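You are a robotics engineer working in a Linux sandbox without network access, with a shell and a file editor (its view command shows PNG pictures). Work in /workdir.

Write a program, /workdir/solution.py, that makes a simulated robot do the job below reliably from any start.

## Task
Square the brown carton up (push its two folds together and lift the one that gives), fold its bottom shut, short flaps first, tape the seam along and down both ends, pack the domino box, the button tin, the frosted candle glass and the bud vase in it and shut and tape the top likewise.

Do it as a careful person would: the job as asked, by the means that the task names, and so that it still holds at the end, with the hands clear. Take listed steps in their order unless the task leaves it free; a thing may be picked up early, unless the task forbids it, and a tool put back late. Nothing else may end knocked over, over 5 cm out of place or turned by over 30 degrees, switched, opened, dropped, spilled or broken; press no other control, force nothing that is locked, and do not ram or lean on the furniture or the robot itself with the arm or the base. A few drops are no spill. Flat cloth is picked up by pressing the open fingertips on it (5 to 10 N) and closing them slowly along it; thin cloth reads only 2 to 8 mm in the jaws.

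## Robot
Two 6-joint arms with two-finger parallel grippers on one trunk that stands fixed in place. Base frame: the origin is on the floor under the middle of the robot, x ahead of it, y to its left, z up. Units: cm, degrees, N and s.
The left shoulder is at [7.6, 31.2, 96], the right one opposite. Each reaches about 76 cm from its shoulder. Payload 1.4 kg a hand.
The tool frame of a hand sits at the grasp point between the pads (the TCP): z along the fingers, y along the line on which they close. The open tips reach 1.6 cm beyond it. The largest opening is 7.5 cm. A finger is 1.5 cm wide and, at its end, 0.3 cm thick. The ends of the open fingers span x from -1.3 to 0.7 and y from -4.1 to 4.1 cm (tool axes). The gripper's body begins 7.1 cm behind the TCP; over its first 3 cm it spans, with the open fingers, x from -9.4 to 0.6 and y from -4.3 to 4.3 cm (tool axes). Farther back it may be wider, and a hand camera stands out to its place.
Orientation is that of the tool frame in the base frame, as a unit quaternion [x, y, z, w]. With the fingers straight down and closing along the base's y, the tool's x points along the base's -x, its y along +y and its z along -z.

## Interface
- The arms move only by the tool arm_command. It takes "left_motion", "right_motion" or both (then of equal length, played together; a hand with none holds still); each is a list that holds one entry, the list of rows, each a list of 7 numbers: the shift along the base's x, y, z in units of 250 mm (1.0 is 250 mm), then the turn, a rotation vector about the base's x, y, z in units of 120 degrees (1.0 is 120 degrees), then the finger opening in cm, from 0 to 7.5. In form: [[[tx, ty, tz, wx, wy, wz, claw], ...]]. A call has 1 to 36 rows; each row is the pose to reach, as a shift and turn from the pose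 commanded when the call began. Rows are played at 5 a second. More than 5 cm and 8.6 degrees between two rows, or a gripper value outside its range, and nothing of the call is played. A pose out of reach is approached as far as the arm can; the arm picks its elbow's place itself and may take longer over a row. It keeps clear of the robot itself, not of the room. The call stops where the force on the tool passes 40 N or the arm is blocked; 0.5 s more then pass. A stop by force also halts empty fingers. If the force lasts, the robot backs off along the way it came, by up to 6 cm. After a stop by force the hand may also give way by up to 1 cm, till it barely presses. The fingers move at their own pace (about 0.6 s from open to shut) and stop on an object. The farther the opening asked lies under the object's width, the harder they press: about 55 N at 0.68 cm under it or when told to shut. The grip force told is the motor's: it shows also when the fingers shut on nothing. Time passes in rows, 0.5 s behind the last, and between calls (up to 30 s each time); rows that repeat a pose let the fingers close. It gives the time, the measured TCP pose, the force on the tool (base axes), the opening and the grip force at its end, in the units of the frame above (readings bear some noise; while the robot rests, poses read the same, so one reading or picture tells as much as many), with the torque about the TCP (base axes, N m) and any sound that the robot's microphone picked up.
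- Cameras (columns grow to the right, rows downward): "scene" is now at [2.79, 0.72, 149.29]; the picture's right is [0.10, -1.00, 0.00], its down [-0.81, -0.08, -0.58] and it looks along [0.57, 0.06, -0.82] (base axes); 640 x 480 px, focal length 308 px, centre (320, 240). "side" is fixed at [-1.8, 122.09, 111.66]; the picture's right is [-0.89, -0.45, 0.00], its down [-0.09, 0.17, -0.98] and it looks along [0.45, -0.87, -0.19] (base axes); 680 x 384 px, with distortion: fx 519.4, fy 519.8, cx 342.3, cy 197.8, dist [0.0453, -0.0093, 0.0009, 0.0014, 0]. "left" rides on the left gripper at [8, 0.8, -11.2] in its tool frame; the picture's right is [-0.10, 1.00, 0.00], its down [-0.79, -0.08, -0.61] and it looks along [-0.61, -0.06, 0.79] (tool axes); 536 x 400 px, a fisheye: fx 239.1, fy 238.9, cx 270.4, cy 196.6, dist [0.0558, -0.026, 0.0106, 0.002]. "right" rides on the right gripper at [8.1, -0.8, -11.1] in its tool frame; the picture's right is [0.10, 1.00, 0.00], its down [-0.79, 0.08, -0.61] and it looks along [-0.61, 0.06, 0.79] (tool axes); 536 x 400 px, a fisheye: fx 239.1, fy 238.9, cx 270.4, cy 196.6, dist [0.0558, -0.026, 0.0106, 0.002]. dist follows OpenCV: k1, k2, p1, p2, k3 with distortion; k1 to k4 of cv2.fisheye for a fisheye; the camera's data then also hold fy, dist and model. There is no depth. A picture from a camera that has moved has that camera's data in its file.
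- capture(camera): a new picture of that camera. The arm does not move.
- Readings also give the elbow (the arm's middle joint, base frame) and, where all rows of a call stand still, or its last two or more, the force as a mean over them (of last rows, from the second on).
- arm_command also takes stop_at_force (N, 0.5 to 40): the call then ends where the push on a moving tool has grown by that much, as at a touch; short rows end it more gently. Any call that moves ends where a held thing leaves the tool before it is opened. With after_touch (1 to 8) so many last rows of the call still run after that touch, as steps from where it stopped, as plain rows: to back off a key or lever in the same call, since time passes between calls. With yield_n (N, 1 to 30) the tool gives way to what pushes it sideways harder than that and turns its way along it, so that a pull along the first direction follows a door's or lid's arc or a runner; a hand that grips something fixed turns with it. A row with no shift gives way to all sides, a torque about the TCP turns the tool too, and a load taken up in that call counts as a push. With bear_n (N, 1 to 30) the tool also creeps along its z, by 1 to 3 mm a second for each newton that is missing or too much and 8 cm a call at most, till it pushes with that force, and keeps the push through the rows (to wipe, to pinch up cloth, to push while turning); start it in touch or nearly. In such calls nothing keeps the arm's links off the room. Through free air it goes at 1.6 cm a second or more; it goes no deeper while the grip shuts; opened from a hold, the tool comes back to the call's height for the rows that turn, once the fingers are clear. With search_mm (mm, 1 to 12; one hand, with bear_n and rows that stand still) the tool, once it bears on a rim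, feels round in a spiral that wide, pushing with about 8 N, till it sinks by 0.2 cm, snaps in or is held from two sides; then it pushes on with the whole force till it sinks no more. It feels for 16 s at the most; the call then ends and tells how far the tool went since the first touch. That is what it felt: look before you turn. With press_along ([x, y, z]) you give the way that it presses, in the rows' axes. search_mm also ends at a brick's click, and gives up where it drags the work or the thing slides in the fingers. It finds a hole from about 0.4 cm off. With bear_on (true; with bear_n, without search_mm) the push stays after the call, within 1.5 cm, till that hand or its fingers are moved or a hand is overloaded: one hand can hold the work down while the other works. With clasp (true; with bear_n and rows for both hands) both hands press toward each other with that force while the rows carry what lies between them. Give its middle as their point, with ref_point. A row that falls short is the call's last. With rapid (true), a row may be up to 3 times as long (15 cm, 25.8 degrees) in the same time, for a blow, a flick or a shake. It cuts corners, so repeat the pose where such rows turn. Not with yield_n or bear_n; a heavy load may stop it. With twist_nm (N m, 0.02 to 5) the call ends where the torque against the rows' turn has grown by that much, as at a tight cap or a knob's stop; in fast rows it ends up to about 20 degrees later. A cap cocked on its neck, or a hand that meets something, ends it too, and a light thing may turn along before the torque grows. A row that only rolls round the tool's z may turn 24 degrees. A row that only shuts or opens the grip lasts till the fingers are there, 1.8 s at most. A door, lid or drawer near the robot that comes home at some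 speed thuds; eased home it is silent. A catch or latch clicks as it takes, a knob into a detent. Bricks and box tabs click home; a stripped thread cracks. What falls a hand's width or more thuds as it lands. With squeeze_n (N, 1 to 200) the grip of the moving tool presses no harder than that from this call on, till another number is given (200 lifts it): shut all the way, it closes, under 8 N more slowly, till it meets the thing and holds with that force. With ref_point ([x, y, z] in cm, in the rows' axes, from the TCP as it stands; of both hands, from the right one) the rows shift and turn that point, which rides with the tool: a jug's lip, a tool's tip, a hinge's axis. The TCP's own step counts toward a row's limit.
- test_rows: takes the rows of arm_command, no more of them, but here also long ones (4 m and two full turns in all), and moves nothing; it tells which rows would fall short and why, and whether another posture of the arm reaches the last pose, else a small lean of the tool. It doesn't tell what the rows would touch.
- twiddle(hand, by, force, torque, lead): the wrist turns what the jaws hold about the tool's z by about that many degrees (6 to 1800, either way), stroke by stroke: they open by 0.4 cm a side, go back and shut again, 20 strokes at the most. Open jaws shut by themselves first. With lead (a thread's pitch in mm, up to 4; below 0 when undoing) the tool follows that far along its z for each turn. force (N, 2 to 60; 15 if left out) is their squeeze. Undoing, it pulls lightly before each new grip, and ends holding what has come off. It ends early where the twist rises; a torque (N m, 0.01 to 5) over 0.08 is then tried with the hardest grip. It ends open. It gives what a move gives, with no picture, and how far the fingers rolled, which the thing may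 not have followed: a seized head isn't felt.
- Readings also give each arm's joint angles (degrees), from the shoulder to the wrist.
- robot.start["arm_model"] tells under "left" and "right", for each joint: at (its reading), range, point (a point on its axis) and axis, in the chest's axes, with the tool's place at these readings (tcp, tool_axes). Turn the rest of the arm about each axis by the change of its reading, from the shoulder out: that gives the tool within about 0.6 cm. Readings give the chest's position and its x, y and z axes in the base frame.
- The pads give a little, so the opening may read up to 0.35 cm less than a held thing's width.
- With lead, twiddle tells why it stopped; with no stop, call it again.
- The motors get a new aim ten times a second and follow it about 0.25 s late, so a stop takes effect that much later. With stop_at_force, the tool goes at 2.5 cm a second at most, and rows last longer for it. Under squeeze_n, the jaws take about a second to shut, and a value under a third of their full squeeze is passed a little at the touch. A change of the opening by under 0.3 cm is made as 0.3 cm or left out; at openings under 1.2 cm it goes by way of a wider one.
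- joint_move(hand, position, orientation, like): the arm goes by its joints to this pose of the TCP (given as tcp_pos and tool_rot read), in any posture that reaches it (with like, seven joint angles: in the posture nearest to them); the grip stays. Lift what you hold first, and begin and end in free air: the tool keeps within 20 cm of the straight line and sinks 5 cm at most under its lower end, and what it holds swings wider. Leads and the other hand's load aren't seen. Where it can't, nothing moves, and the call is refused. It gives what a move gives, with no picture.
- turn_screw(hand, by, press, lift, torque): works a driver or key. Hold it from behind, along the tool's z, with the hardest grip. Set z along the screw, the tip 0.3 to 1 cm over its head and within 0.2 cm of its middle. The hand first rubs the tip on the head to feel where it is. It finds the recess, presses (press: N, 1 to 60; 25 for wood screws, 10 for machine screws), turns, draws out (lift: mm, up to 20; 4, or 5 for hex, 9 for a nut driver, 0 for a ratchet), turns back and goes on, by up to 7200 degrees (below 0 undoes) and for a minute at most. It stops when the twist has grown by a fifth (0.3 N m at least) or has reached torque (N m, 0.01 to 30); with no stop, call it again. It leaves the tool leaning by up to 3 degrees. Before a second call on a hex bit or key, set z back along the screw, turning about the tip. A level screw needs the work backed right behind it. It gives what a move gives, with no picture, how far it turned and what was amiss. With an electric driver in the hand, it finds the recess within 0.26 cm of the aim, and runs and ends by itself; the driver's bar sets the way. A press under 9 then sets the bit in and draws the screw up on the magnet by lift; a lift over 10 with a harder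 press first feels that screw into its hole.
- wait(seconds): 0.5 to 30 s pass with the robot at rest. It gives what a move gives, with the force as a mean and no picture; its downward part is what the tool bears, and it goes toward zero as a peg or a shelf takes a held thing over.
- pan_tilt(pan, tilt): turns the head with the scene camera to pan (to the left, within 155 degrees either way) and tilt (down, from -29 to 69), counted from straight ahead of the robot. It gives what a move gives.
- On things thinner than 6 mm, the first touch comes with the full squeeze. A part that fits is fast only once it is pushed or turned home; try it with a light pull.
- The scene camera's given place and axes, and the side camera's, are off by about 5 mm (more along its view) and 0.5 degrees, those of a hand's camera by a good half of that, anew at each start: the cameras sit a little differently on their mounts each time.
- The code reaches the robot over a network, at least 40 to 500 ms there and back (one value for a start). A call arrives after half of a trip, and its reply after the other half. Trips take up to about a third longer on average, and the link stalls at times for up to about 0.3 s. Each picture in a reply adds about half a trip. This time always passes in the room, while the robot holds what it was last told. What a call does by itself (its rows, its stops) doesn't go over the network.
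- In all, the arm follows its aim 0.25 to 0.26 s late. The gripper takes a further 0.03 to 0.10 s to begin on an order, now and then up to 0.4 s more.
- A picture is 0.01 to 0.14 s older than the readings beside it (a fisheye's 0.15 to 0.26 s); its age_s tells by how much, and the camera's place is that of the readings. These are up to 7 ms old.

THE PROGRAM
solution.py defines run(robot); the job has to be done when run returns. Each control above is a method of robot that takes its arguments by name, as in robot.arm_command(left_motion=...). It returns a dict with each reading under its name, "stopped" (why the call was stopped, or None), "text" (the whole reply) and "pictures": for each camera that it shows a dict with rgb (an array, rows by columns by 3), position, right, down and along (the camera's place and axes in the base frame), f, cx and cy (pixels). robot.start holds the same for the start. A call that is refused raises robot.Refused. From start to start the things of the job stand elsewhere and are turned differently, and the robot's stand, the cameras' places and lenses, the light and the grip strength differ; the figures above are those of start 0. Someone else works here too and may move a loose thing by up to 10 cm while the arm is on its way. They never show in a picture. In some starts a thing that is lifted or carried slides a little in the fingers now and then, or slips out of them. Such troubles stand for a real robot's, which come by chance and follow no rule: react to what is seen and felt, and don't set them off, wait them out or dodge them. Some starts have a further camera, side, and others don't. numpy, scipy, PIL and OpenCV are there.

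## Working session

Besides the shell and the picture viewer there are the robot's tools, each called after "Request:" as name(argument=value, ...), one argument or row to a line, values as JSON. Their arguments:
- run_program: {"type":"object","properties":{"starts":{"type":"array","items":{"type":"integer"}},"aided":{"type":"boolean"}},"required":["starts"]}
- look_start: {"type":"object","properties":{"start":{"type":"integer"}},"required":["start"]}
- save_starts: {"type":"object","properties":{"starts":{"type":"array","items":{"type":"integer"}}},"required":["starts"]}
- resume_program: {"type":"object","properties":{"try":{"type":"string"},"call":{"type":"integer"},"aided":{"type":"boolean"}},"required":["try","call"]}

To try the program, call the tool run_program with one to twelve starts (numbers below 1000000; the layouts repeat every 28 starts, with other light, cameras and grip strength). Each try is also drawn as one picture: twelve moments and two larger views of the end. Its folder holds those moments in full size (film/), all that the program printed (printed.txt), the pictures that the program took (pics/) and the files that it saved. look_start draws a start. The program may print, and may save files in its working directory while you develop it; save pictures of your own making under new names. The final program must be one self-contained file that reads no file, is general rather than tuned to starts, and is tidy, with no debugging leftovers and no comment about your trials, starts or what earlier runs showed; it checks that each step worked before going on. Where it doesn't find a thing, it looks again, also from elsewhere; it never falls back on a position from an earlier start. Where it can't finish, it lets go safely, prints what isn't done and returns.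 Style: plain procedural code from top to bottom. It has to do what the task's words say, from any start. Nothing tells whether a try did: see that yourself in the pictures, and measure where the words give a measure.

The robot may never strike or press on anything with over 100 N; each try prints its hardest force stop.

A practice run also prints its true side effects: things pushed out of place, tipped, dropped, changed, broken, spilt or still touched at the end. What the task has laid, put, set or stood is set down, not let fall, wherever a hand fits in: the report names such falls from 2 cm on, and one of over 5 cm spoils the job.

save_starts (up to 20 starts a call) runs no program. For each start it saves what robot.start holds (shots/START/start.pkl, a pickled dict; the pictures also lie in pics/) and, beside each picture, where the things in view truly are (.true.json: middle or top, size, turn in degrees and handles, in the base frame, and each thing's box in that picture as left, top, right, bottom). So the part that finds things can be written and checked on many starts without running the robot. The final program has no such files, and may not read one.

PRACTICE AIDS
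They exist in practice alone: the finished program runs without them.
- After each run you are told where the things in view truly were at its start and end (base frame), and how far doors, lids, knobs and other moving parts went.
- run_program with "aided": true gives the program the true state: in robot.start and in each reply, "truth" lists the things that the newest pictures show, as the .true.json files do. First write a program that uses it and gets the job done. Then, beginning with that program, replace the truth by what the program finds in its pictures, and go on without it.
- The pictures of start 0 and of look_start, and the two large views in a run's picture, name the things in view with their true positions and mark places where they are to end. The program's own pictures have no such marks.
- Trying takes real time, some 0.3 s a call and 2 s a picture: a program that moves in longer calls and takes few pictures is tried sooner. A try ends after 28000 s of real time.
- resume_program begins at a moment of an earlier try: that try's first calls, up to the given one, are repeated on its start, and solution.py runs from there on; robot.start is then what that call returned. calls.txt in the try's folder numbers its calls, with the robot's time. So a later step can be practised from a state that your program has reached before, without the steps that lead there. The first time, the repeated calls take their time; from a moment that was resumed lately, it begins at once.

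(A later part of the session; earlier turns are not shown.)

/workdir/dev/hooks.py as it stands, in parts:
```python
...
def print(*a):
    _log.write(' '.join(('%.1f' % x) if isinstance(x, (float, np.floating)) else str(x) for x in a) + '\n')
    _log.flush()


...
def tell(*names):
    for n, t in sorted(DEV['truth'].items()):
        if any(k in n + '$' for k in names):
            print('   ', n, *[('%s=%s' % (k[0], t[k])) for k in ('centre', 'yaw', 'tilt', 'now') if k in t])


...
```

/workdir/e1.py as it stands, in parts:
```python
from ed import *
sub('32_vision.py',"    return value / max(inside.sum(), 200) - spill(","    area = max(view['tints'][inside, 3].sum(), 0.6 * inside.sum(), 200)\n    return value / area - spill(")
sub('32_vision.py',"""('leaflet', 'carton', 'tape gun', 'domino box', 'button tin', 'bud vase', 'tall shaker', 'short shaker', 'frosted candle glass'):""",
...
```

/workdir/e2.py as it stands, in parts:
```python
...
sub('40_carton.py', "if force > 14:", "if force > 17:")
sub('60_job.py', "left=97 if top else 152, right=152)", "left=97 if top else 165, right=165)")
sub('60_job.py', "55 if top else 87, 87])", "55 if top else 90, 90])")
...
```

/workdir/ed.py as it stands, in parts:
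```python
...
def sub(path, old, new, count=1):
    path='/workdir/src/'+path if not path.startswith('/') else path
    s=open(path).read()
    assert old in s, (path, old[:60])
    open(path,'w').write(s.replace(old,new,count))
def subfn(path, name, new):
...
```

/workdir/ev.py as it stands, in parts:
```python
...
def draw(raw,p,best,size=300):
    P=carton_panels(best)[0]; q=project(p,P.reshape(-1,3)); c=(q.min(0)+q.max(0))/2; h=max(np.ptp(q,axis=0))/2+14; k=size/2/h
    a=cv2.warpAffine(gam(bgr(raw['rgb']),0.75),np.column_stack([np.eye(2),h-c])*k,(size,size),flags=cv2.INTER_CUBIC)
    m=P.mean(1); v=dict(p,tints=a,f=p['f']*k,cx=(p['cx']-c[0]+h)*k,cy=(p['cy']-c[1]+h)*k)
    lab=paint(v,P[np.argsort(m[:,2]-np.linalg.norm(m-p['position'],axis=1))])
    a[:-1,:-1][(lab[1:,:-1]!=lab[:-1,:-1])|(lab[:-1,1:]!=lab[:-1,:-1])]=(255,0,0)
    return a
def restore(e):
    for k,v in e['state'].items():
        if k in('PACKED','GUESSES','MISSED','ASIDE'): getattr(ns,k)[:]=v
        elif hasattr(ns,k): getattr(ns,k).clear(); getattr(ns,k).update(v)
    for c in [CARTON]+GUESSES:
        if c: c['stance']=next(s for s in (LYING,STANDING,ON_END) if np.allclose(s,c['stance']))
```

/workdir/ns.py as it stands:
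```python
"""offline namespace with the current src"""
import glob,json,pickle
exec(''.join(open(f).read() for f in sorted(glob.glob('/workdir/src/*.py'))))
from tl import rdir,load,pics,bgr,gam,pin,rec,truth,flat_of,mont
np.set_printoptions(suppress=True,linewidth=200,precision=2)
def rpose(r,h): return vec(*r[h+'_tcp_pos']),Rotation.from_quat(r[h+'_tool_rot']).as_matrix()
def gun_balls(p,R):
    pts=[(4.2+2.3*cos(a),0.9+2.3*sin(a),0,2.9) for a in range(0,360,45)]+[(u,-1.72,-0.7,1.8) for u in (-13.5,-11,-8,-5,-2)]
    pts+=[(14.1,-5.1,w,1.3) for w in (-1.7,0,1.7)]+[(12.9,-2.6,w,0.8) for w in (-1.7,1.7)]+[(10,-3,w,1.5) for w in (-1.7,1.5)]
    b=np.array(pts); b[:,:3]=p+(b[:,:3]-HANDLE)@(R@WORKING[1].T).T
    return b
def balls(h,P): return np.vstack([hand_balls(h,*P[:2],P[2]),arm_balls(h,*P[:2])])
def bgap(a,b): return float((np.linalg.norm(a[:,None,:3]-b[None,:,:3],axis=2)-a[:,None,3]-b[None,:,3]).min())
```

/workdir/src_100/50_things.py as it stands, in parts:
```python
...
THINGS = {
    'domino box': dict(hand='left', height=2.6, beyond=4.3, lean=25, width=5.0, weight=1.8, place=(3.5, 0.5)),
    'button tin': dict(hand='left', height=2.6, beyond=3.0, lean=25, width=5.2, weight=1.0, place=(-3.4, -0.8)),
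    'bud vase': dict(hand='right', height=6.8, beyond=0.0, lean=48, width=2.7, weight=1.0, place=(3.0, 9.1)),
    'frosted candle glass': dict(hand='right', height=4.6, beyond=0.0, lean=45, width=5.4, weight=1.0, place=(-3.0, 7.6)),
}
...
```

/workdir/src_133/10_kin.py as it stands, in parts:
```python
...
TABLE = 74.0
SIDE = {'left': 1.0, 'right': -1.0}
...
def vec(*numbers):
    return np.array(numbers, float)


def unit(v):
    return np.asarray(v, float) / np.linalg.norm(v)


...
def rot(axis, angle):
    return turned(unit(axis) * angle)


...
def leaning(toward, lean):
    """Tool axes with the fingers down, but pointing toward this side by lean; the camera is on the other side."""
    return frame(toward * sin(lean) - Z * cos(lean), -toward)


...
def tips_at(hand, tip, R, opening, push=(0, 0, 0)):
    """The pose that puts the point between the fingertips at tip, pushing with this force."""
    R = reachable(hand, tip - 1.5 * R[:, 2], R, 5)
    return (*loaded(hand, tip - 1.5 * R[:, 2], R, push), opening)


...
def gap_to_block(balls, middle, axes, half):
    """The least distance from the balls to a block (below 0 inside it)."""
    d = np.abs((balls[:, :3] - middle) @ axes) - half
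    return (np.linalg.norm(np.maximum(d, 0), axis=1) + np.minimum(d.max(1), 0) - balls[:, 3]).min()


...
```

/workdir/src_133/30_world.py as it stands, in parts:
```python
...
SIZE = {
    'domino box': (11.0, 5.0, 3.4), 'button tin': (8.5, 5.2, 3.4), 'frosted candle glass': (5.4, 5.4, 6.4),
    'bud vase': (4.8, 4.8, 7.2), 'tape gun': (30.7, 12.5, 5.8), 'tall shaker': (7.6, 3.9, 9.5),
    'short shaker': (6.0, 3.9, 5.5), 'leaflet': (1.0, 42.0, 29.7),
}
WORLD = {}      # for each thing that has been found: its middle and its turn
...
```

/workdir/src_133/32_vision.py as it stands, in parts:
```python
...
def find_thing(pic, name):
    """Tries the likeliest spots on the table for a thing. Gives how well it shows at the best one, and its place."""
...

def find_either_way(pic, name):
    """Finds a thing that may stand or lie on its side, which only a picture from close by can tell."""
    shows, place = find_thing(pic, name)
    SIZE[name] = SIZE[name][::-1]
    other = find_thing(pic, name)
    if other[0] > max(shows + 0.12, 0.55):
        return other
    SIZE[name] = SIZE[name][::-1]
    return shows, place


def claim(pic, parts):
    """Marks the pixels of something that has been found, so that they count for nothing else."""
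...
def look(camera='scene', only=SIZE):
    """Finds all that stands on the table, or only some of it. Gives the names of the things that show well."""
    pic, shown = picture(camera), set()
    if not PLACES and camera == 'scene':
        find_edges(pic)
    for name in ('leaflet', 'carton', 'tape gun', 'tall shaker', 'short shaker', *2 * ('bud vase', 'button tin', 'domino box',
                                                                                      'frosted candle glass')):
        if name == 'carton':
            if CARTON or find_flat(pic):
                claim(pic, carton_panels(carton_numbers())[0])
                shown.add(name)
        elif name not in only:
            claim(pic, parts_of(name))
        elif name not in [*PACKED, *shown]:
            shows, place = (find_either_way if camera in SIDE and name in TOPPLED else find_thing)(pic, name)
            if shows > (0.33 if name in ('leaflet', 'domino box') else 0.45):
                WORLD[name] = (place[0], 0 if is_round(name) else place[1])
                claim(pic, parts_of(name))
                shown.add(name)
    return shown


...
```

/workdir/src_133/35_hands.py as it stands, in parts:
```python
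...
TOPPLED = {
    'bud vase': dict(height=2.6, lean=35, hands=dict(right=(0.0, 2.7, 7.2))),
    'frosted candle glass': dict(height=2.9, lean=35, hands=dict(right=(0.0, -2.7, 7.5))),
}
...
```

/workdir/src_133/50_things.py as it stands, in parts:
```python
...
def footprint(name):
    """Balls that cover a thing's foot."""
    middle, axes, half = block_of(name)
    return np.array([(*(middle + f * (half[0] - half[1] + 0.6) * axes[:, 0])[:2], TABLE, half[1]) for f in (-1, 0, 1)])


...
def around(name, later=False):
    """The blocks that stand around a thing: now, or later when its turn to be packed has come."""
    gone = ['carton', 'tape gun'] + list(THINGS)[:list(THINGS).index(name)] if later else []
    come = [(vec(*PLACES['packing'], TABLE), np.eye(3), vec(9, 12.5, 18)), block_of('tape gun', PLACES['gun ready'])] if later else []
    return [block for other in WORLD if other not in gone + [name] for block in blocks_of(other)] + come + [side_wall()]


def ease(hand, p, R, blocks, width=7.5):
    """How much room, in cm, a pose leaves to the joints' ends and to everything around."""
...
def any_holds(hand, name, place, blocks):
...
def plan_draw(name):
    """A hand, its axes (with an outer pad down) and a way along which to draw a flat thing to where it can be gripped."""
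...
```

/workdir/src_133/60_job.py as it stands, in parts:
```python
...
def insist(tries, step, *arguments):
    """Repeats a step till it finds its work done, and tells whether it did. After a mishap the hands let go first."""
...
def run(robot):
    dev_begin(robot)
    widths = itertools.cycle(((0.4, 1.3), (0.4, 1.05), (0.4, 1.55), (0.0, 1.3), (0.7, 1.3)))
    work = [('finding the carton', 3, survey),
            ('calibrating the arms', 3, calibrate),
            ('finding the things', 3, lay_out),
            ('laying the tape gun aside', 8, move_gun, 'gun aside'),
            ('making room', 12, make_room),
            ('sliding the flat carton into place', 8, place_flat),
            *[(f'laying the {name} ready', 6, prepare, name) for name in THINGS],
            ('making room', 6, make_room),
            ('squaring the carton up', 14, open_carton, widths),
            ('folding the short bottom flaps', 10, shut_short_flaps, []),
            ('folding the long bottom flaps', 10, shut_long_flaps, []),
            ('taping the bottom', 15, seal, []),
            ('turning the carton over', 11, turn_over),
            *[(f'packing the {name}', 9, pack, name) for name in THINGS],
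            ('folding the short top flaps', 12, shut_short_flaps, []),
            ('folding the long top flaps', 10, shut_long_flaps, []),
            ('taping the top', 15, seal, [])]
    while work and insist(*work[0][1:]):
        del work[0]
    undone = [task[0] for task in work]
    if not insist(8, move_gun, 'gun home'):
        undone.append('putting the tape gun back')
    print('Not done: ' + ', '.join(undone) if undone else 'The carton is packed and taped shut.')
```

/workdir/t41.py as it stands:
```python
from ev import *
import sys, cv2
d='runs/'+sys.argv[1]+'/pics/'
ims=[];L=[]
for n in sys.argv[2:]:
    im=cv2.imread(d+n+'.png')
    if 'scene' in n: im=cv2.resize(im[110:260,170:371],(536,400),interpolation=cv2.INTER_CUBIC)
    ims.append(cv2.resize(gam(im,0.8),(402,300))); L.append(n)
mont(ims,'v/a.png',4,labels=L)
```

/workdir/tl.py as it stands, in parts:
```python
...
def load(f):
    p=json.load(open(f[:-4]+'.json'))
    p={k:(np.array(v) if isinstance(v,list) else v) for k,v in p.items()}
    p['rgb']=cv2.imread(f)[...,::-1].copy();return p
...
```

View /workdir/v/a.png

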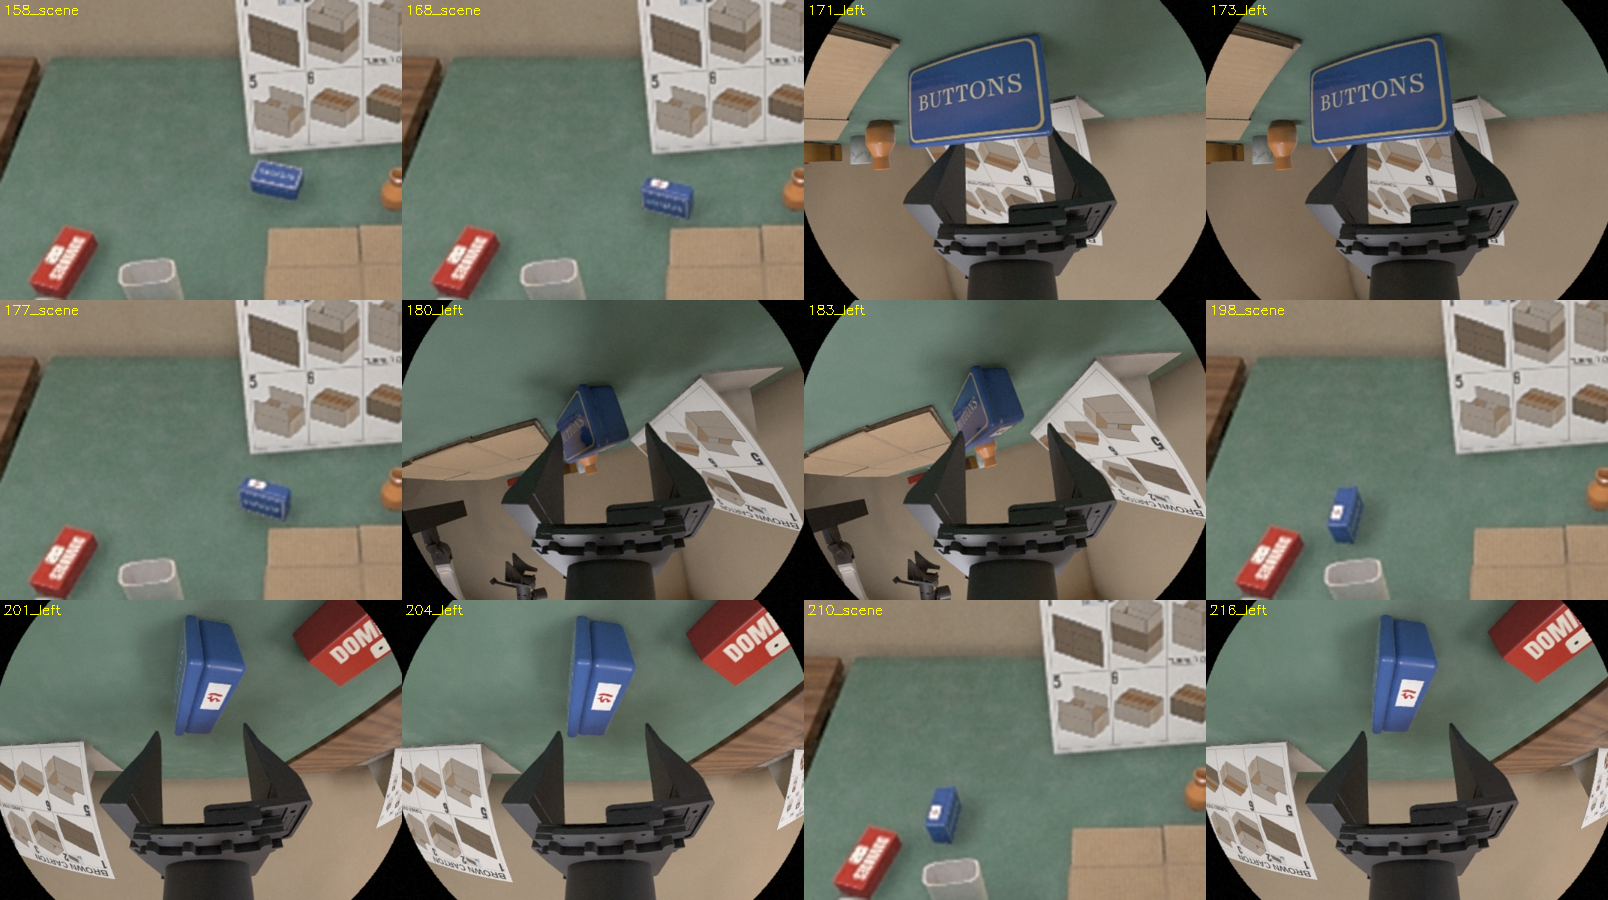

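```bash
cd /workdir && ls runs/133_start206/pics | grep png | sed -n 22,70p | tr '\n' ' '; ls runs | tail -60 | tr '\n' ' '; sed -n 1,140p dev/hooks.py; cat dev/main.py
```

```text
127_start54 128_start49 129_start114 129_start53 129_start56 129_start59 129_start60 129_start63 129_start64 129_start65 129_start66 129_start68 129_start69 129_start70 130_start57 130_start61 130_start62 130_start67 130_start71 130_start72 130_start73 130_start74 130_start75 130_start76 130_start77 130_start78 131_start102 131_start103 131_start104 131_start107 131_start76 131_start79 131_start80 131_start82 131_start83 131_start92 131_start94 131_start95 132_start140 132_start141 132_start142 132_start143 132_start144 132_start145 132_start146 132_start147 132_start149 132_start152 133_start200 133_start201 133_start202 133_start203 133_start204 133_start205 133_start206 133_start207 133_start208 133_start209 133_start210 133_start211 

# ================================================================ development hooks (not in the final program)
import json, pickle, traceback
np.set_printoptions(suppress=True, linewidth=250, precision=1)
DEV = {'n': 0, 'truth': {}, 'fresh': {}}
_log = open('log.txt', 'w')
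_print = print


def print(*a):
    _log.write(' '.join(('%.1f' % x) if isinstance(x, (float, np.floating)) else str(x) for x in a) + '\n')
    _log.flush()


def _note(r):
    if r.get('truth') is not None:
        DEV['fresh'] = {t['name']: t for t in r['truth']}
        DEV['truth'].update(DEV['fresh'])


_STATE = ('AIM', 'SENT', 'HEADING', 'LAG', 'WORLD', 'LOAD', 'EDGES', 'CARTON', 'PLACES', 'PACKED', 'GREEN', 'FLAWS', 'SIZE', 'TRIED', 'TAKEN', 'GUESSES', 'STEP', 'MISSED', 'ASIDE')
STEP = {'done': 0, 'at': 0}
_call = call


def _keep():
    with open('rec.pkl', 'ab') as f:
        pickle.dump({'n': DEV['n'], 'aim': AIM, 'r': {k: v for k, v in LINK['reply'].items() if k != 'pictures'}, 'truth': DEV['truth'], 'fresh': list(DEV['fresh']),
                     'state': {k: globals()[k] for k in _STATE if k in globals()}}, f)


def call(name, **kw):
    r = _call(name, **kw)
    DEV['n'] += 1
    _note(r)
    if name == 'arm_command':
        s = '#%d t=%.0f' % (DEV['n'], r['time'])
        for h in SIDE:
            if h + '_motion' in kw:
                p, R = pose(h)
                s += ' | %s %s e%s r%s F%s g%.2f' % (h[0].upper(), p, p - AIM[h][0], rotvec(R @ AIM[h][1].T).round(0), felt(h).round(0), opening(h))
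        extra = [l[:150] for l in r['text'].split('\n') if not l.startswith(('left_', 'right_', 'time', 'chest', 'head', 'left joints', 'right joints', 'stop'))]
        print(s, (r['stopped'] or '')[:90], extra or '')
    else:
        print('#%d %s %s' % (DEV['n'], name, kw.get('camera', '')))
        _keep()
    return r


_move = move


def move(*a, **kw):
    try:
        return _move(*a, **kw)
    finally:
        _keep()


def mark(tag):
    print('MARK', tag, DEV['n'], 't=%.0f' % LINK['reply']['time'])
    _keep()


def angles(tag=''):
    T = DEV['fresh']
    if not T:
        return
    f = lambda n: '%.0f' % T['brown carton ' + n]['now'] if 'brown carton ' + n in T else '-'
    w = [('%.1f' % (T[n]['now'] if 'back' not in n else 180 - T[n]['now'])) for n in T if 'wall' in n][:1]
    b = true_box() if 'brown carton' in T and 'brown carton back wall' in T else None
    if not w:
        return
    print('   ', tag, 'wall', *w, 'bot', *[f(s + ' bottom flap') for s in ('front', 'back', 'left', 'right')], *(['top'] + [f(s + ' top flap') for s in ('front', 'back', 'left', 'right')] if CARTON.get('shut') else []),
          *([b[0], b[1]] if b else []))


def true_box(near=0):
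    T = DEV['truth']
    if 'brown carton back wall' not in T or 'brown carton' not in T:
        return None
    a, b = vec(*T['brown carton']['centre']), vec(*T['brown carton back wall']['centre'])
    return (a + b) / 2, near + wrap(bearing(b - a) - near, 180)


def tell(*names):
    for n, t in sorted(DEV['truth'].items()):
        if any(k in n + '$' for k in names):
            print('   ', n, *[('%s=%s' % (k[0], t[k])) for k in ('centre', 'yaw', 'tilt', 'now') if k in t])


def snap(camera):
    return call('capture', camera=camera)['pictures'][camera]


def dev_begin(robot):
    begin(robot)
    _note(robot.start)
    if RESUME:
        import base64, zlib
        key = vec(*robot.start['left_tcp_pos'], *robot.start['right_tcp_pos'], robot.start['time'])
        e = pickle.loads(zlib.decompress(base64.b64decode(min(RESUME, key=lambda r: np.linalg.norm(key - r[0]))[1])))
        DEV['n'] = e['n']
        DEV['truth'] = {**e['truth'], **DEV['truth']}
        if 'state' in e:
            for k, v in e['state'].items():
                if k in ('PACKED', 'GUESSES', 'MISSED', 'ASIDE'):
                    globals()[k][:] = v
                elif k in globals():
                    globals()[k].update(v)
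        STEP['at'] = 0
        for c in [CARTON] + GUESSES:
            if c:
                c['stance'] = next(s for s in (LYING, STANDING, ON_END) if np.allclose(s, c['stance']))
        for h in SIDE:
            LOAD[h] = LOAD[h] if LOAD[h][0] else EMPTY


def wall(n):
    return vec(*DEV['truth']['brown carton' + n]['centre'])


def body():
    T = DEV['truth']
    if not all('brown carton' + n in T for n in ('', ' back wall', ' left wall', ' right wall')):
        return
    m = (wall('') + wall(' back wall')) / 2
    y = unit(wall(' back wall') - wall(''))
    fresh = [n for n in ('left', 'right') if 'brown carton %s wall' % n in DEV['fresh']]
    x = unit(m - wall(' left wall')) if 'right' not in fresh else unit(wall(' right wall') - m)
    print('    body', m, 'long', x.round(2).tolist(), 'across', y.round(2).tolist())


def roll_log(step, at, trim, words):
    print('ROLL', np.round(step, 1), '->', at, 'trim', trim, [words] if words else '')


_look = look



run = guarded(run)
```

```bash
cd /workdir && ./py t41.py 133_start206 169_scene 190_scene 200_scene 203_left; sed -n 140,260p dev/hooks.py; for r in 131_start92 131_start94 131_start95 131_start102 131_start104 131_start107 129_start64 129_start66; do ./py - <<EOF
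import pickle
f=open('runs/$r/rec.pkl','rb'); last=None; out=[]
while True:
    try: e=pickle.load(f)
    except EOFError: break
    t=e['truth'].get('button tin')
    if t and t['centre'][2]<77.5:
        k=(tuple(round(c) for c in t['centre'][:2]),round(t['centre'][2],1),t.get('yaw'))
        if k!=last: out.append((e['n'],)+k)
        last=k
print('$r',out[:7])
EOF
done
```

```text
def look(*a):
    shown = _look(*a)
    T, out = DEV['fresh'], []
    for n in list(THINGS) + ['tall shaker', 'short shaker', 'tape gun']:
        t = T.get(n) or T.get('red ' + n)
        if n not in PACKED:
            e = '?' if not t or n not in WORLD else '%s%s' % ((WORLD[n][0][:2] - vec(*t['centre'][:2])).round(1).tolist(), '' if is_round(n) else ' %.0f' % wrap(WORLD[n][1] - t['yaw'], 360 if 'gun' in n else 180))
            out.append('%s%s %s' % (n.split()[0 if 'shaker' in n else -1], '' if n in shown else ' UNSEEN', e))
    print('    look', '; '.join(out))
    return shown


_see_carton = see_carton
_fit_carton = fit_carton


def fit_carton(*a, **k):
    r = _fit_carton(*a, **k)
    DEV.setdefault('fits', []).append(r)
    return r


def see_carton():
    DEV['fits'] = []
    try:
        return _see_carton()
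    finally:
        b = carton_error()
        print('    see', *['%.0f/%.2f' % f[:2] for f in DEV['fits'][:3]], '(%d)' % len(DEV['fits']), vec(*CARTON['mid']), 'turn', CARTON['turn'], 'shear', CARTON['shear'], 'flaps', np.round(CARTON['flaps']).tolist(),
              *(['ERR', *b] if b else []))
        if b:
            angles()


def carton_error():
    P = np.array([t['centre'] for n, t in DEV['fresh'].items() if 'carton' in n and 'inside' not in n])
    if len(P) < 3:
        return None
    M = carton_panels(carton_numbers())[0].mean(1)
    Q = M[np.linalg.norm(P[:, None] - M, axis=2).argmin(1)]
    p, q = (P - P.mean(0))[:, :2], (Q - Q.mean(0))[:, :2]
    return (Q - P).mean(0), np.degrees(np.arctan2((p[:, 0] * q[:, 1] - p[:, 1] * q[:, 0]).sum(), (p * q).sum())), 'max', np.linalg.norm(Q - P, axis=1).max()


_insist = insist


def insist(tries, step, *a):
    STEP['at'] += 1
    if STEP['at'] <= STEP['done']:
        return True
    if STEP['at'] > DEV.get('last', 99):
        raise SystemError('stop')
    def logged(*a):
        mark('%d %s %s' % (STEP['at'], step.__name__, a[0] if a and isinstance(a[0], str) else ''))
        try:
            return step(*a)
        except Trouble as t:
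            _print('%s t=%.0f: %s' % (step.__name__, LINK['reply']['time'], str(t)[:70]))
            print('IN', ' '.join('%s:%d' % (f.name, f.lineno) for f in traceback.extract_tb(t.__traceback__)[1:-2]))
            raise
    ok = _insist(tries, logged, *a)
    if ok:
        STEP['done'] = STEP['at']
    else:
        _print('GAVE UP', step.__name__)
    return ok


def guarded(job):
    def run(robot):
        try:
            job(robot)
        except Exception:
            print(traceback.format_exc())
            _print(traceback.format_exc().split('\n')[-2][-150:])
        finally:
            print('END', DEV['n'], 't=%.0f' % LINK['reply']['time'])
    return run


def felt(hand, at=(0, 0, 1.3)):
    """The force with which a point of the tool pushes, from how far the joints stand off their aim."""
    p, R = pose(hand)
    q = joints_for(hand, p, R)[0]
    _, _, points, axes = chain(hand, q)
    torque = STIFFNESS * np.radians(joints_for(hand, *AIM[hand][:2])[0] - q)
    trust = vec(1, 1, 1, 4, 6, 6)
    return np.linalg.lstsq(np.cross(axes, (p + R @ at - points) / 100) * trust[:, None], torque * trust, rcond=None)[0]
131_start92 [(0, (71, 4), 75.7, 74.0), (134, (64, 10), 76.0, 75.0), (135, (64, 10), 75.7, 76.0), (148, (64, 10), 75.8, 83.0), (153, (61, 24), 75.9, 146.0), (155, (61, 24), 75.7, 146.0), (440, (41, -6), 76.9, 91.0)]
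131_start94 [(0, (70, 2), 75.7, -127.0), (154, (68, -4), 75.7, -126.0), (436, (67, -3), 75.9, -115.0), (441, (52, -25), 75.9, -178.0), (443, (52, -25), 75.7, -178.0), (456, (52, -25), 75.7, -177.0), (461, (41, -4), 76.9, -84.0)]
131_start95 [(0, (65, 3), 75.7, 48.0), (138, (65, 3), 75.7, 47.0), (139, (66, 2), 76.1, 28.0), (144, (62, 29), 75.9, -26.0), (146, (61, 29), 75.7, -26.0), (158, (61, 28), 75.7, -25.0), (163, (60, 29), 75.7, -29.0)]
131_start102 [(0, (57, 27), 75.7, 89.0), (141, (56, 27), 75.7, 88.0), (428, (56, 27), 75.7, 89.0), (433, (40, -6), 76.9, 91.0), (434, (40, -6), 76.9, 92.0), (435, (40, -6), 76.3, 91.0), (497, (40, -6), 76.3, 92.0)]
131_start104 [(0, (58, 15), 75.7, -2.0), (86, (59, 16), 75.7, 14.0), (91, (60, 37), 76.1, 2.0), (93, (59, 37), 75.7, 2.0), (126, (58, 40), 75.7, 8.0), (426, (54, 33), 75.7, 5.0), (427, (54, 32), 75.7, 5.0)]
131_start107 [(0, (59, 9), 75.7, -89.0), (85, (60, 9), 75.7, -88.0), (90, (59, 32), 75.7, -1.0), (428, (59, 31), 75.7, 0.0), (433, (40, -6), 76.9, -93.0), (435, (40, -6), 76.3, -91.0), (436, (40, -6), 76.3, -92.0)]
129_start64 [(0, (71, 4), 75.7, 74.0), (142, (67, 6), 76.6, 71.0), (163, (67, 6), 76.9, 102.0), (168, (60, 24), 76.9, 149.0), (170, (60, 24), 76.6, 150.0), (448, (60, 24), 76.6, 153.0), (455, (40, -5), 77.1, 94.0)]
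129_start66 [(0, (70, 2), 75.7, -127.0), (153, (66, -7), 75.7, -128.0), (178, (66, -7), 75.7, -127.0), (436, (66, -7), 75.7, -132.0), (441, (52, -25), 75.9, -174.0), (443, (52, -25), 75.7, -174.0), (456, (52, -25), 75.7, -175.0)]
```

View /workdir/v/a.png

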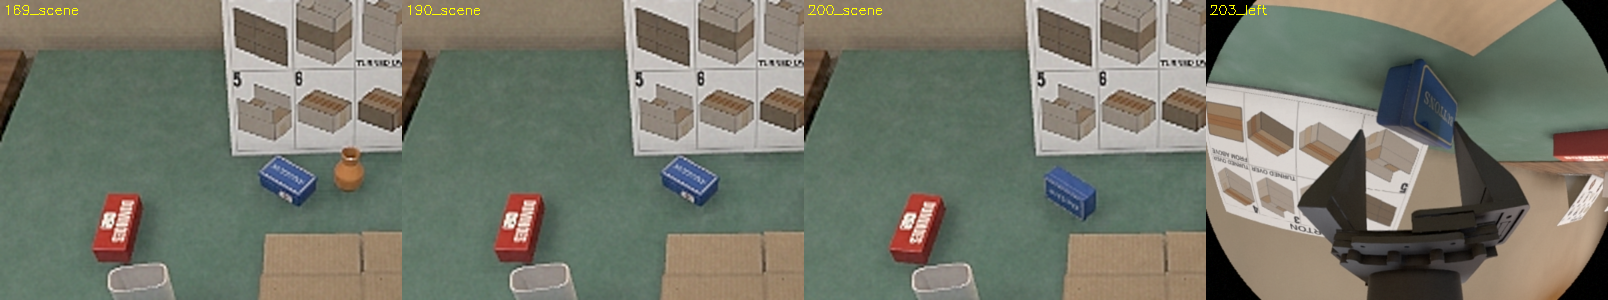

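```bash
cd /workdir && for r in 129_start64:136 131_start92:128 131_start94:148 129_start66:147; do n=${r#*:}; echo $r; grep -A11 "^#$n " runs/${r%:*}/log.txt | cut -c1-230; done; cat ev.py | head -70
```

```text
129_start64:136
#136 t=232 | L [61.4 18.2 82.4] e[ 0.1 -0.2 -0.1] r[-0. -0.  0.] F[-1.  1.  1.] g0.00  
#137 t=234 | L [ 61.6  18.1 101.5] e[ 0.2 -0.2  0.5] r[-0. -1. -0.] F[-1.  0. -0.] g0.00  
#138 t=238 | L [ 29.8  42.  106. ] e[-0.2  0.  -0. ] r[-0.  0.  1.] F[ 0.  0. -0.] g7.48  
MARK 8 prepare button tin 138 t=238
#139 capture scene
    look box [-0.4, 0.2] 0; tin [-0.3, 0.3] 4; vase [-0.2, 0.3]; glass [-0.4, 0.4]; tall [-0.1, 0.4] -2; short [-0.2, 0.3] 2; gun [-0.1, 0.5] 2
plan button tin None
draw button tin ('left', array([[-0.4, -0.7,  0.7],
       [-0.9,  0.3, -0.3],
       [ 0. , -0.7, -0.7]]), array([-8. , 13.9,  0. ]))
#140 t=253 | L [68.9  4.8 80. ] e[-0.5 -0.  -0.5] r[0. 1. 0.] F[ 0. -0.  0.] g0.00  
#141 t=257 | L [68.9  4.8 78.6] e[ 1.7 -1.   4.3] r[-2. -5. -0.] F[ 3. -2. -6.] g0.00  
131_start92:128
#128 t=204 | R [ 67.4 -18.   83.6] e[0.4 0.  0.3] r[ 0. -0. -1.] F[-1.  0.  0.] g7.48  
#129 t=206 | R [ 67.2 -18.1 101.3] e[ 0.2 -0.1  0.3] r[ 0. -1. -1.] F[-1.  0. -0.] g7.48  
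#130 t=209 | R [ 30.  -42.1 106.3] e[ 0.  -0.1  0.2] r[-0. -0. -0.] F[ 0. -0. -1.] g7.48  
MARK 8 prepare button tin 130 t=209
#131 capture scene
    look box [-0.7, -0.3] 0; tin [-0.6, -0.2] 2; vase [-0.6, -0.3]; glass [-0.8, -0.1]; tall [-0.4, -0.1] -2; short [-0.5, -0.2] 5; gun [-0.5, 0.1] 2
plan button tin None
draw button tin ('left', array([[-0.4, -0.7,  0.7],
       [-0.9,  0.3, -0.3],
       [-0. , -0.7, -0.7]]), array([-8.5,  8.5,  0. ]))
#132 t=232 | L [68.9  4.  79.9] e[-0.3 -0.  -0.5] r[0. 1. 0.] F[-0.  0.  1.] g0.00  
#133 t=235 | L [68.5  4.  78.5] e[ 1.6 -1.   4.2] r[-2. -5. -0.] F[ 3. -2. -6.] g0.00  
131_start94:148
#148 t=261 | R [ 67.  -20.1  83.6] e[-0.  -0.1  0. ] r[-0. -0.  0.] F[ 0. -0. -0.] g7.49  
#149 t=262 | R [ 67.2 -20.1 101.5] e[ 0.2 -0.1  0.5] r[ 0. -2.  0.] F[-1. -0. -0.] g7.49  
#150 t=266 | R [ 30.2 -42.3 106.4] e[ 0.2 -0.3  0.4] r[-0. -1. -1.] F[ 0.  0. -2.] g7.49  
MARK 8 prepare button tin 150 t=266
#151 capture scene
    look box [-0.2, -0.9] 2; tin [-0.1, -0.9] -5; vase [-0.4, -0.9]; glass [-0.6, -0.7]; tall [0.0, -0.7] -4; short [-0.1, -0.8] -2; gun [-0.3, -0.6] 1
plan button tin None
draw button tin ('left', array([[-0.4, -0.5,  0.7],
       [-0.9,  0.2, -0.3],
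       [-0. , -0.8, -0.6]]), array([-4. , -6.9,  0. ]))
#152 t=285 | L [69.   1.3 79.6] e[-0.3 -0.2 -0.7] r[0. 1. 0.] F[-1.  1.  1.] g0.00  
#153 t=288 | L [68.9  1.3 78.4] e[ 1.9 -1.3  4.9] r[-3. -6. -0.] F[ 2. -2. -5.] g0.00  
129_start66:147
#147 t=226 | R [ 67.  -20.2  83. ] e[-0.  -0.2 -0.2] r[-0.  0.  0.] F[-1. -0.  1.] g7.49  
#148 t=228 | R [ 67.6 -20.1 102. ] e[ 0.6 -0.1  1. ] r[ 0. -2.  0.] F[-1. -0. -0.] g7.49  
#149 t=231 | R [ 30.  -41.9 106.1] e[0.  0.1 0.1] r[-0. -0. -0.] F[ 0. -0. -1.] g7.49  
MARK 8 prepare button tin 149 t=231
#150 capture scene
    look box [1.4, -0.7] 2; tin [1.8, -0.5] -6; vase [1.8, -0.7]; glass [1.6, -0.6]; tall [1.5, -0.6] -4; short [1.3, -0.8] 2; gun [1.8, -0.5] 0
plan button tin None
draw button tin ('left', array([[-0.4, -0.5,  0.8],
       [-0.9,  0.2, -0.3],
       [-0. , -0.8, -0.6]]), array([ -6. , -10.4,   0. ]))
#151 t=245 | L [70.5  2.1 78.8] e[-0.7  0.2 -1.5] r[1. 2. 0.] F[-1.  0.  2.] g0.00  
#152 t=248 | L [71.   1.7 78.4] e[ 2.1 -1.2  4.9] r[-3. -7.  0.] F[ 1. -1. -5.] g0.00  
import ns,re; from ns import *
def caps(run,cam='scene'):
    d=rdir(run)
    nums=[int(m.group(1)) for m in re.finditer(r'#(\d+) capture '+cam,open(d+'/log.txt').read())]
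    fs=[f for f in pics(run,cam) if '/000_' not in f][-len(nums):] if nums else []
    R={}
    for e in rec(run): R.setdefault(e['n'],e)
    return [(n,f,R[n]) for n,f in zip(nums,fs)]
def draw(raw,p,best,size=300):
    P=carton_panels(best)[0]; q=project(p,P.reshape(-1,3)); c=(q.min(0)+q.max(0))/2; h=max(np.ptp(q,axis=0))/2+14; k=size/2/h
    a=cv2.warpAffine(gam(bgr(raw['rgb']),0.75),np.column_stack([np.eye(2),h-c])*k,(size,size),flags=cv2.INTER_CUBIC)
    m=P.mean(1); v=dict(p,tints=a,f=p['f']*k,cx=(p['cx']-c[0]+h)*k,cy=(p['cy']-c[1]+h)*k)
    lab=paint(v,P[np.argsort(m[:,2]-np.linalg.norm(m-p['position'],axis=1))])
    a[:-1,:-1][(lab[1:,:-1]!=lab[:-1,:-1])|(lab[:-1,1:]!=lab[:-1,:-1])]=(255,0,0)
    return a
def restore(e):
    for k,v in e['state'].items():
        if k in('PACKED','GUESSES','MISSED','ASIDE'): getattr(ns,k)[:]=v
        elif hasattr(ns,k): getattr(ns,k).clear(); getattr(ns,k).update(v)
    for c in [CARTON]+GUESSES:
        if c: c['stance']=next(s for s in (LYING,STANDING,ON_END) if np.allclose(s,c['stance']))
```

```bash
cd /workdir && cat > e_tmp.py <<'EOF'
from ed import *
subfn('32_vision.py', 'find_either_way', '''def find_either_way(pic, name):
    """Finds a thing that may stand or lie on its side, which only a picture from close by can tell."""
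    shows, place = find_thing(pic, name)
    length, width, height = size = SIZE[name]
    SIZE[name] = (height, width, length) if name in TOPPLED else (length, height, width)
    other = find_thing(pic, name)
    print('either', name, size, 10 * shows, 10 * other[0])
    if other[0] > max(shows + 0.12, 0.55):
        return other
    SIZE[name] = size
    return shows, place
''')
sub('32_vision.py', "if camera in SIDE and name in TOPPLED else", "if camera in SIDE and name in THINGS else")
EOF
grep -n "def find_either_way" -A12 src/32_vision.py; python e_tmp.py; grep -n "def plan_draw" -A45 src/50_things.py
```

```text
186:def find_either_way(pic, name):
187-    """Finds a thing that may stand or lie on its side, which only a picture from close by can tell."""
188-    shows, place = find_thing(pic, name)
189-    SIZE[name] = SIZE[name][::-1]
190-    other = find_thing(pic, name)
191-    if other[0] > max(shows + 0.12, 0.55):
192-        return other
193-    SIZE[name] = SIZE[name][::-1]
194-    return shows, place
195-
196-
197-def claim(pic, parts):
198-    """Marks the pixels of something that has been found, so that they count for nothing else."""
107:def plan_draw(name):
108-    """A hand, its axes (with an outer pad down) and a way along which to draw a flat thing to where it can be gripped."""
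109-    (middle, turn), blocks, plans = WORLD[name], around(name), []
110-    top = vec(*middle[:2], TABLE + SIZE[name][2])
111-    for heading in range(75, 286, 15):
112-        for far in range(2, 25, 2):
113-            way = far * rot(Z, heading) @ X
114-            if min(gap_to_block(footprint(name) + vec(*way, 0), *block) for block in blocks) < 0.9:
115-                break
116-            holds = [any_holds(hand, name, (top + way, turn), blocks)[:1] for hand in SIDE] if far % 4 == 0 else []
117-            plans += [(worth - far / 8, way) for found in holds for worth, *_ in found]
118-    for _, way in sorted(plans, key=lambda plan: -plan[0]):
119-        poses = []
120-        for hand, lean, roll in itertools.product(SIDE, (35, 45, 55), (-90, 90)):
121-            R = leaning(unit(top - vec(6, 30 * SIDE[hand], top[2])), lean) @ rot(Z, roll)
122-            poses.append((min(ease(hand, top + f * way - 1.5 * R[:, 2], R, blocks, 0) for f in (0, 0.5, 1)) - lean / 200, hand, R))
123-        gap, hand, R = max(poses, key=lambda one: one[0])
124-        if gap > 1:
125-            return hand, R, way
126-    return None
127-
128-
129-def draw_nearer(name):
130-    """Presses on a flat thing that cannot be gripped where it lies, and slides it over the table."""
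131-    plan = None if is_round(name) else plan_draw(name)
132-    print('draw', name, plan)
133-    if plan:
134-        hand, R, way = plan
135-        top = vec(*WORLD[name][0][:2], TABLE + SIZE[name][2])
136-
137-        def on(f, up, down=0.0):
138-            return tips_at(hand, top + f * way + up * Z, R, 0, down * (0.4 * unit(way) * (f > 0) - Z))
139-        move(**{hand: swing(hand, hover(hand, *on(0, 0))) + [on(0, 7), on(0, 2)]})
140-        move(**{hand: on(0, 0, 4)}, speed=3)
141-        move(**{hand: [on(0.1, 0, 4), on(1, 0, 4)]}, speed=5)
142-        move(**{hand: on(1, 1)}, speed=8)
143-        rise(hand, 0)
144-        rest(hand)
145-        WORLD[name] = (top + way, WORLD[name][1])
146-    return bool(plan)
147-
148-
149-def free_up(name, zones):
150-    """For a thing that no hand can grip: moves off its nearest neighbour, or else slides it to a better place."""
151-    middle = WORLD[name][0][:2]
152-    if any(any_holds(hand, name, WORLD[name], around(name)) for hand in SIDE):
```

```bash
cd /workdir && cat > e_tmp.py <<'EOF'
from ed import *
subfn('50_things.py', 'plan_draw', '''def plan_draw(name):
    """A hand, its axes (with an outer pad down), a spot and a way, to draw a flat thing to where it can be gripped.

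    A box is pressed near its trailing side, or it would tip over."""
    (middle, turn), blocks, plans = WORLD[name], around(name), []
    top, across = vec(*middle[:2], TABLE + SIZE[name][2]), rot(Z, turn) @ Y
    for heading in range(75, 286, 15):
        for far in range(2, 25, 2):
            way = far * rot(Z, heading) @ X
            if min(gap_to_block(footprint(name) + vec(*way, 0), *block) for block in blocks) < 0.9:
                break
            holds = [any_holds(hand, name, (top + way, turn), blocks)[:1] for hand in SIDE] if far % 4 == 0 else []
            plans += [(worth - far / 8, way) for found in holds for worth, *_ in found]
    for _, way in sorted(plans, key=lambda plan: -plan[0]):
        behind = 0 if name in TOPPLED else np.clip(2 * unit(way) @ across, -1, 1) * (SIZE[name][1] / 2 - 0.7)
        spot, poses = top - behind * across, []
        for hand, lean, roll in itertools.product(SIDE, (35, 45, 55), (-90, 90)):
            R = leaning(unit(top - vec(6, 30 * SIDE[hand], top[2])), lean) @ rot(Z, roll)
            poses.append((min(ease(hand, spot + f * way - 1.5 * R[:, 2], R, blocks, 0) for f in (0, 0.5, 1)) - lean / 200, hand, R))
        gap, hand, R = max(poses, key=lambda one: one[0])
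        if gap > 1:
            return hand, R, spot, way
    return None
''')
sub('50_things.py', '''        hand, R, way = plan
        top = vec(*WORLD[name][0][:2], TABLE + SIZE[name][2])
''', '''        hand, R, spot, way = plan
''')
sub('50_things.py', "tips_at(hand, top + f * way + up * Z", "tips_at(hand, spot + f * way + up * Z")
sub('50_things.py', "WORLD[name] = (top + way, WORLD[name][1])", "WORLD[name] = (WORLD[name][0][:2] + way[:2], WORLD[name][1])")
sub('60_job.py', "    while work and insist(*work[0][1:]):\n", "    while work and (insist(*work[0][1:]) or work[0][2] is prepare):\n")
sub('60_job.py', "ready', 6, prepare", "ready', 8, prepare")
EOF
python e_tmp.py; cat > t42.py <<'EOF'
from ev import *
for run,n in (('129_start64',139),('131_start92',131),('131_start94',151),('129_start66',150)):
    R=[e for e in rec(run) if e['n']==n+1][0]
    restore(R)
    p=plan_draw('button tin')
    print(run,WORLD['button tin'],p and (p[0],np.degrees(np.arccos(-p[1][2,2])).round(),p[2],p[3]), WORLD['leaflet'])
EOF
./py t42.py; grep -l "^draw" runs/1[23]*/log.txt | while read f; do echo $f $(grep -c "^draw.*('" $f) $(grep -c "^draw.*None" $f); done
```

```text
129_start64 (array([70.4,  4.4]), np.float64(78.0)) ('left', np.float64(45.0), array([72.26,  4.  , 77.4 ]), array([-8.  , 13.86,  0.  ])) (array([ 81.47, -11.4 ]), np.float64(6.0))
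131_start92 (array([70.1,  3.6]), np.float64(76.5)) ('left', np.float64(45.0), array([71.95,  3.16, 77.4 ]), array([-11.31,  11.31,   0.  ])) (array([ 81.17, -12.  ]), np.float64(6.0))
131_start94 (array([70.4,  1. ]), np.float64(48.0)) ('left', np.float64(45.0), array([69.81,  1.53, 77.4 ]), array([-4.  , -6.93,  0.  ])) (array([ 78.97, -10.3 ]), np.float64(2.25))
129_start66 (array([72.3,  1.4]), np.float64(47.25)) ('left', np.float64(45.0), array([71.68,  1.97, 77.4 ]), array([ -6.  , -10.39,   0.  ])) (array([ 80.97, -10.1 ]), np.float64(3.0))
runs/121_start35/log.txt 1 0
runs/121_start36/log.txt 1 0
runs/125_start25/log.txt 0 9
runs/127_start38/log.txt 5 0
runs/127_start49/log.txt 0 8
runs/128_start49/log.txt 0 1
runs/129_start63/log.txt 2 0
runs/129_start64/log.txt 2 0
runs/129_start66/log.txt 1 0
runs/131_start92/log.txt 1 0
runs/131_start94/log.txt 1 0
runs/132_start147/log.txt 1 0
runs/132_start149/log.txt 1 0
```

```bash
cd /workdir && printf "\n\nDEV['last'] = 11\nrun = guarded(run)\n" > dev/m11.py && python build.py dev/m11.py && cat > t43.py <<'EOF'
import pickle,glob,sys
for d in sorted(glob.glob('runs/%s_*'%sys.argv[1])):
  for name in sys.argv[2:]:
    f=open(d+'/rec.pkl','rb'); last=None; out=[]
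    while True:
        try: e=pickle.load(f)
        except EOFError: break
        t=e['truth'].get(name)
        if t and t['centre'][2]<77.5:
            k=(*(round(c) for c in t['centre'][:2]),round(t['centre'][2],1),int(t.get('yaw')))
            if k!=last: out.append('#%d %d,%d,%.1f/%d'%((e['n'],)+k))
            last=k
    print(d[9:],name[:6],'  '.join(out[:9]))
EOF
```

```text
(no output)
```

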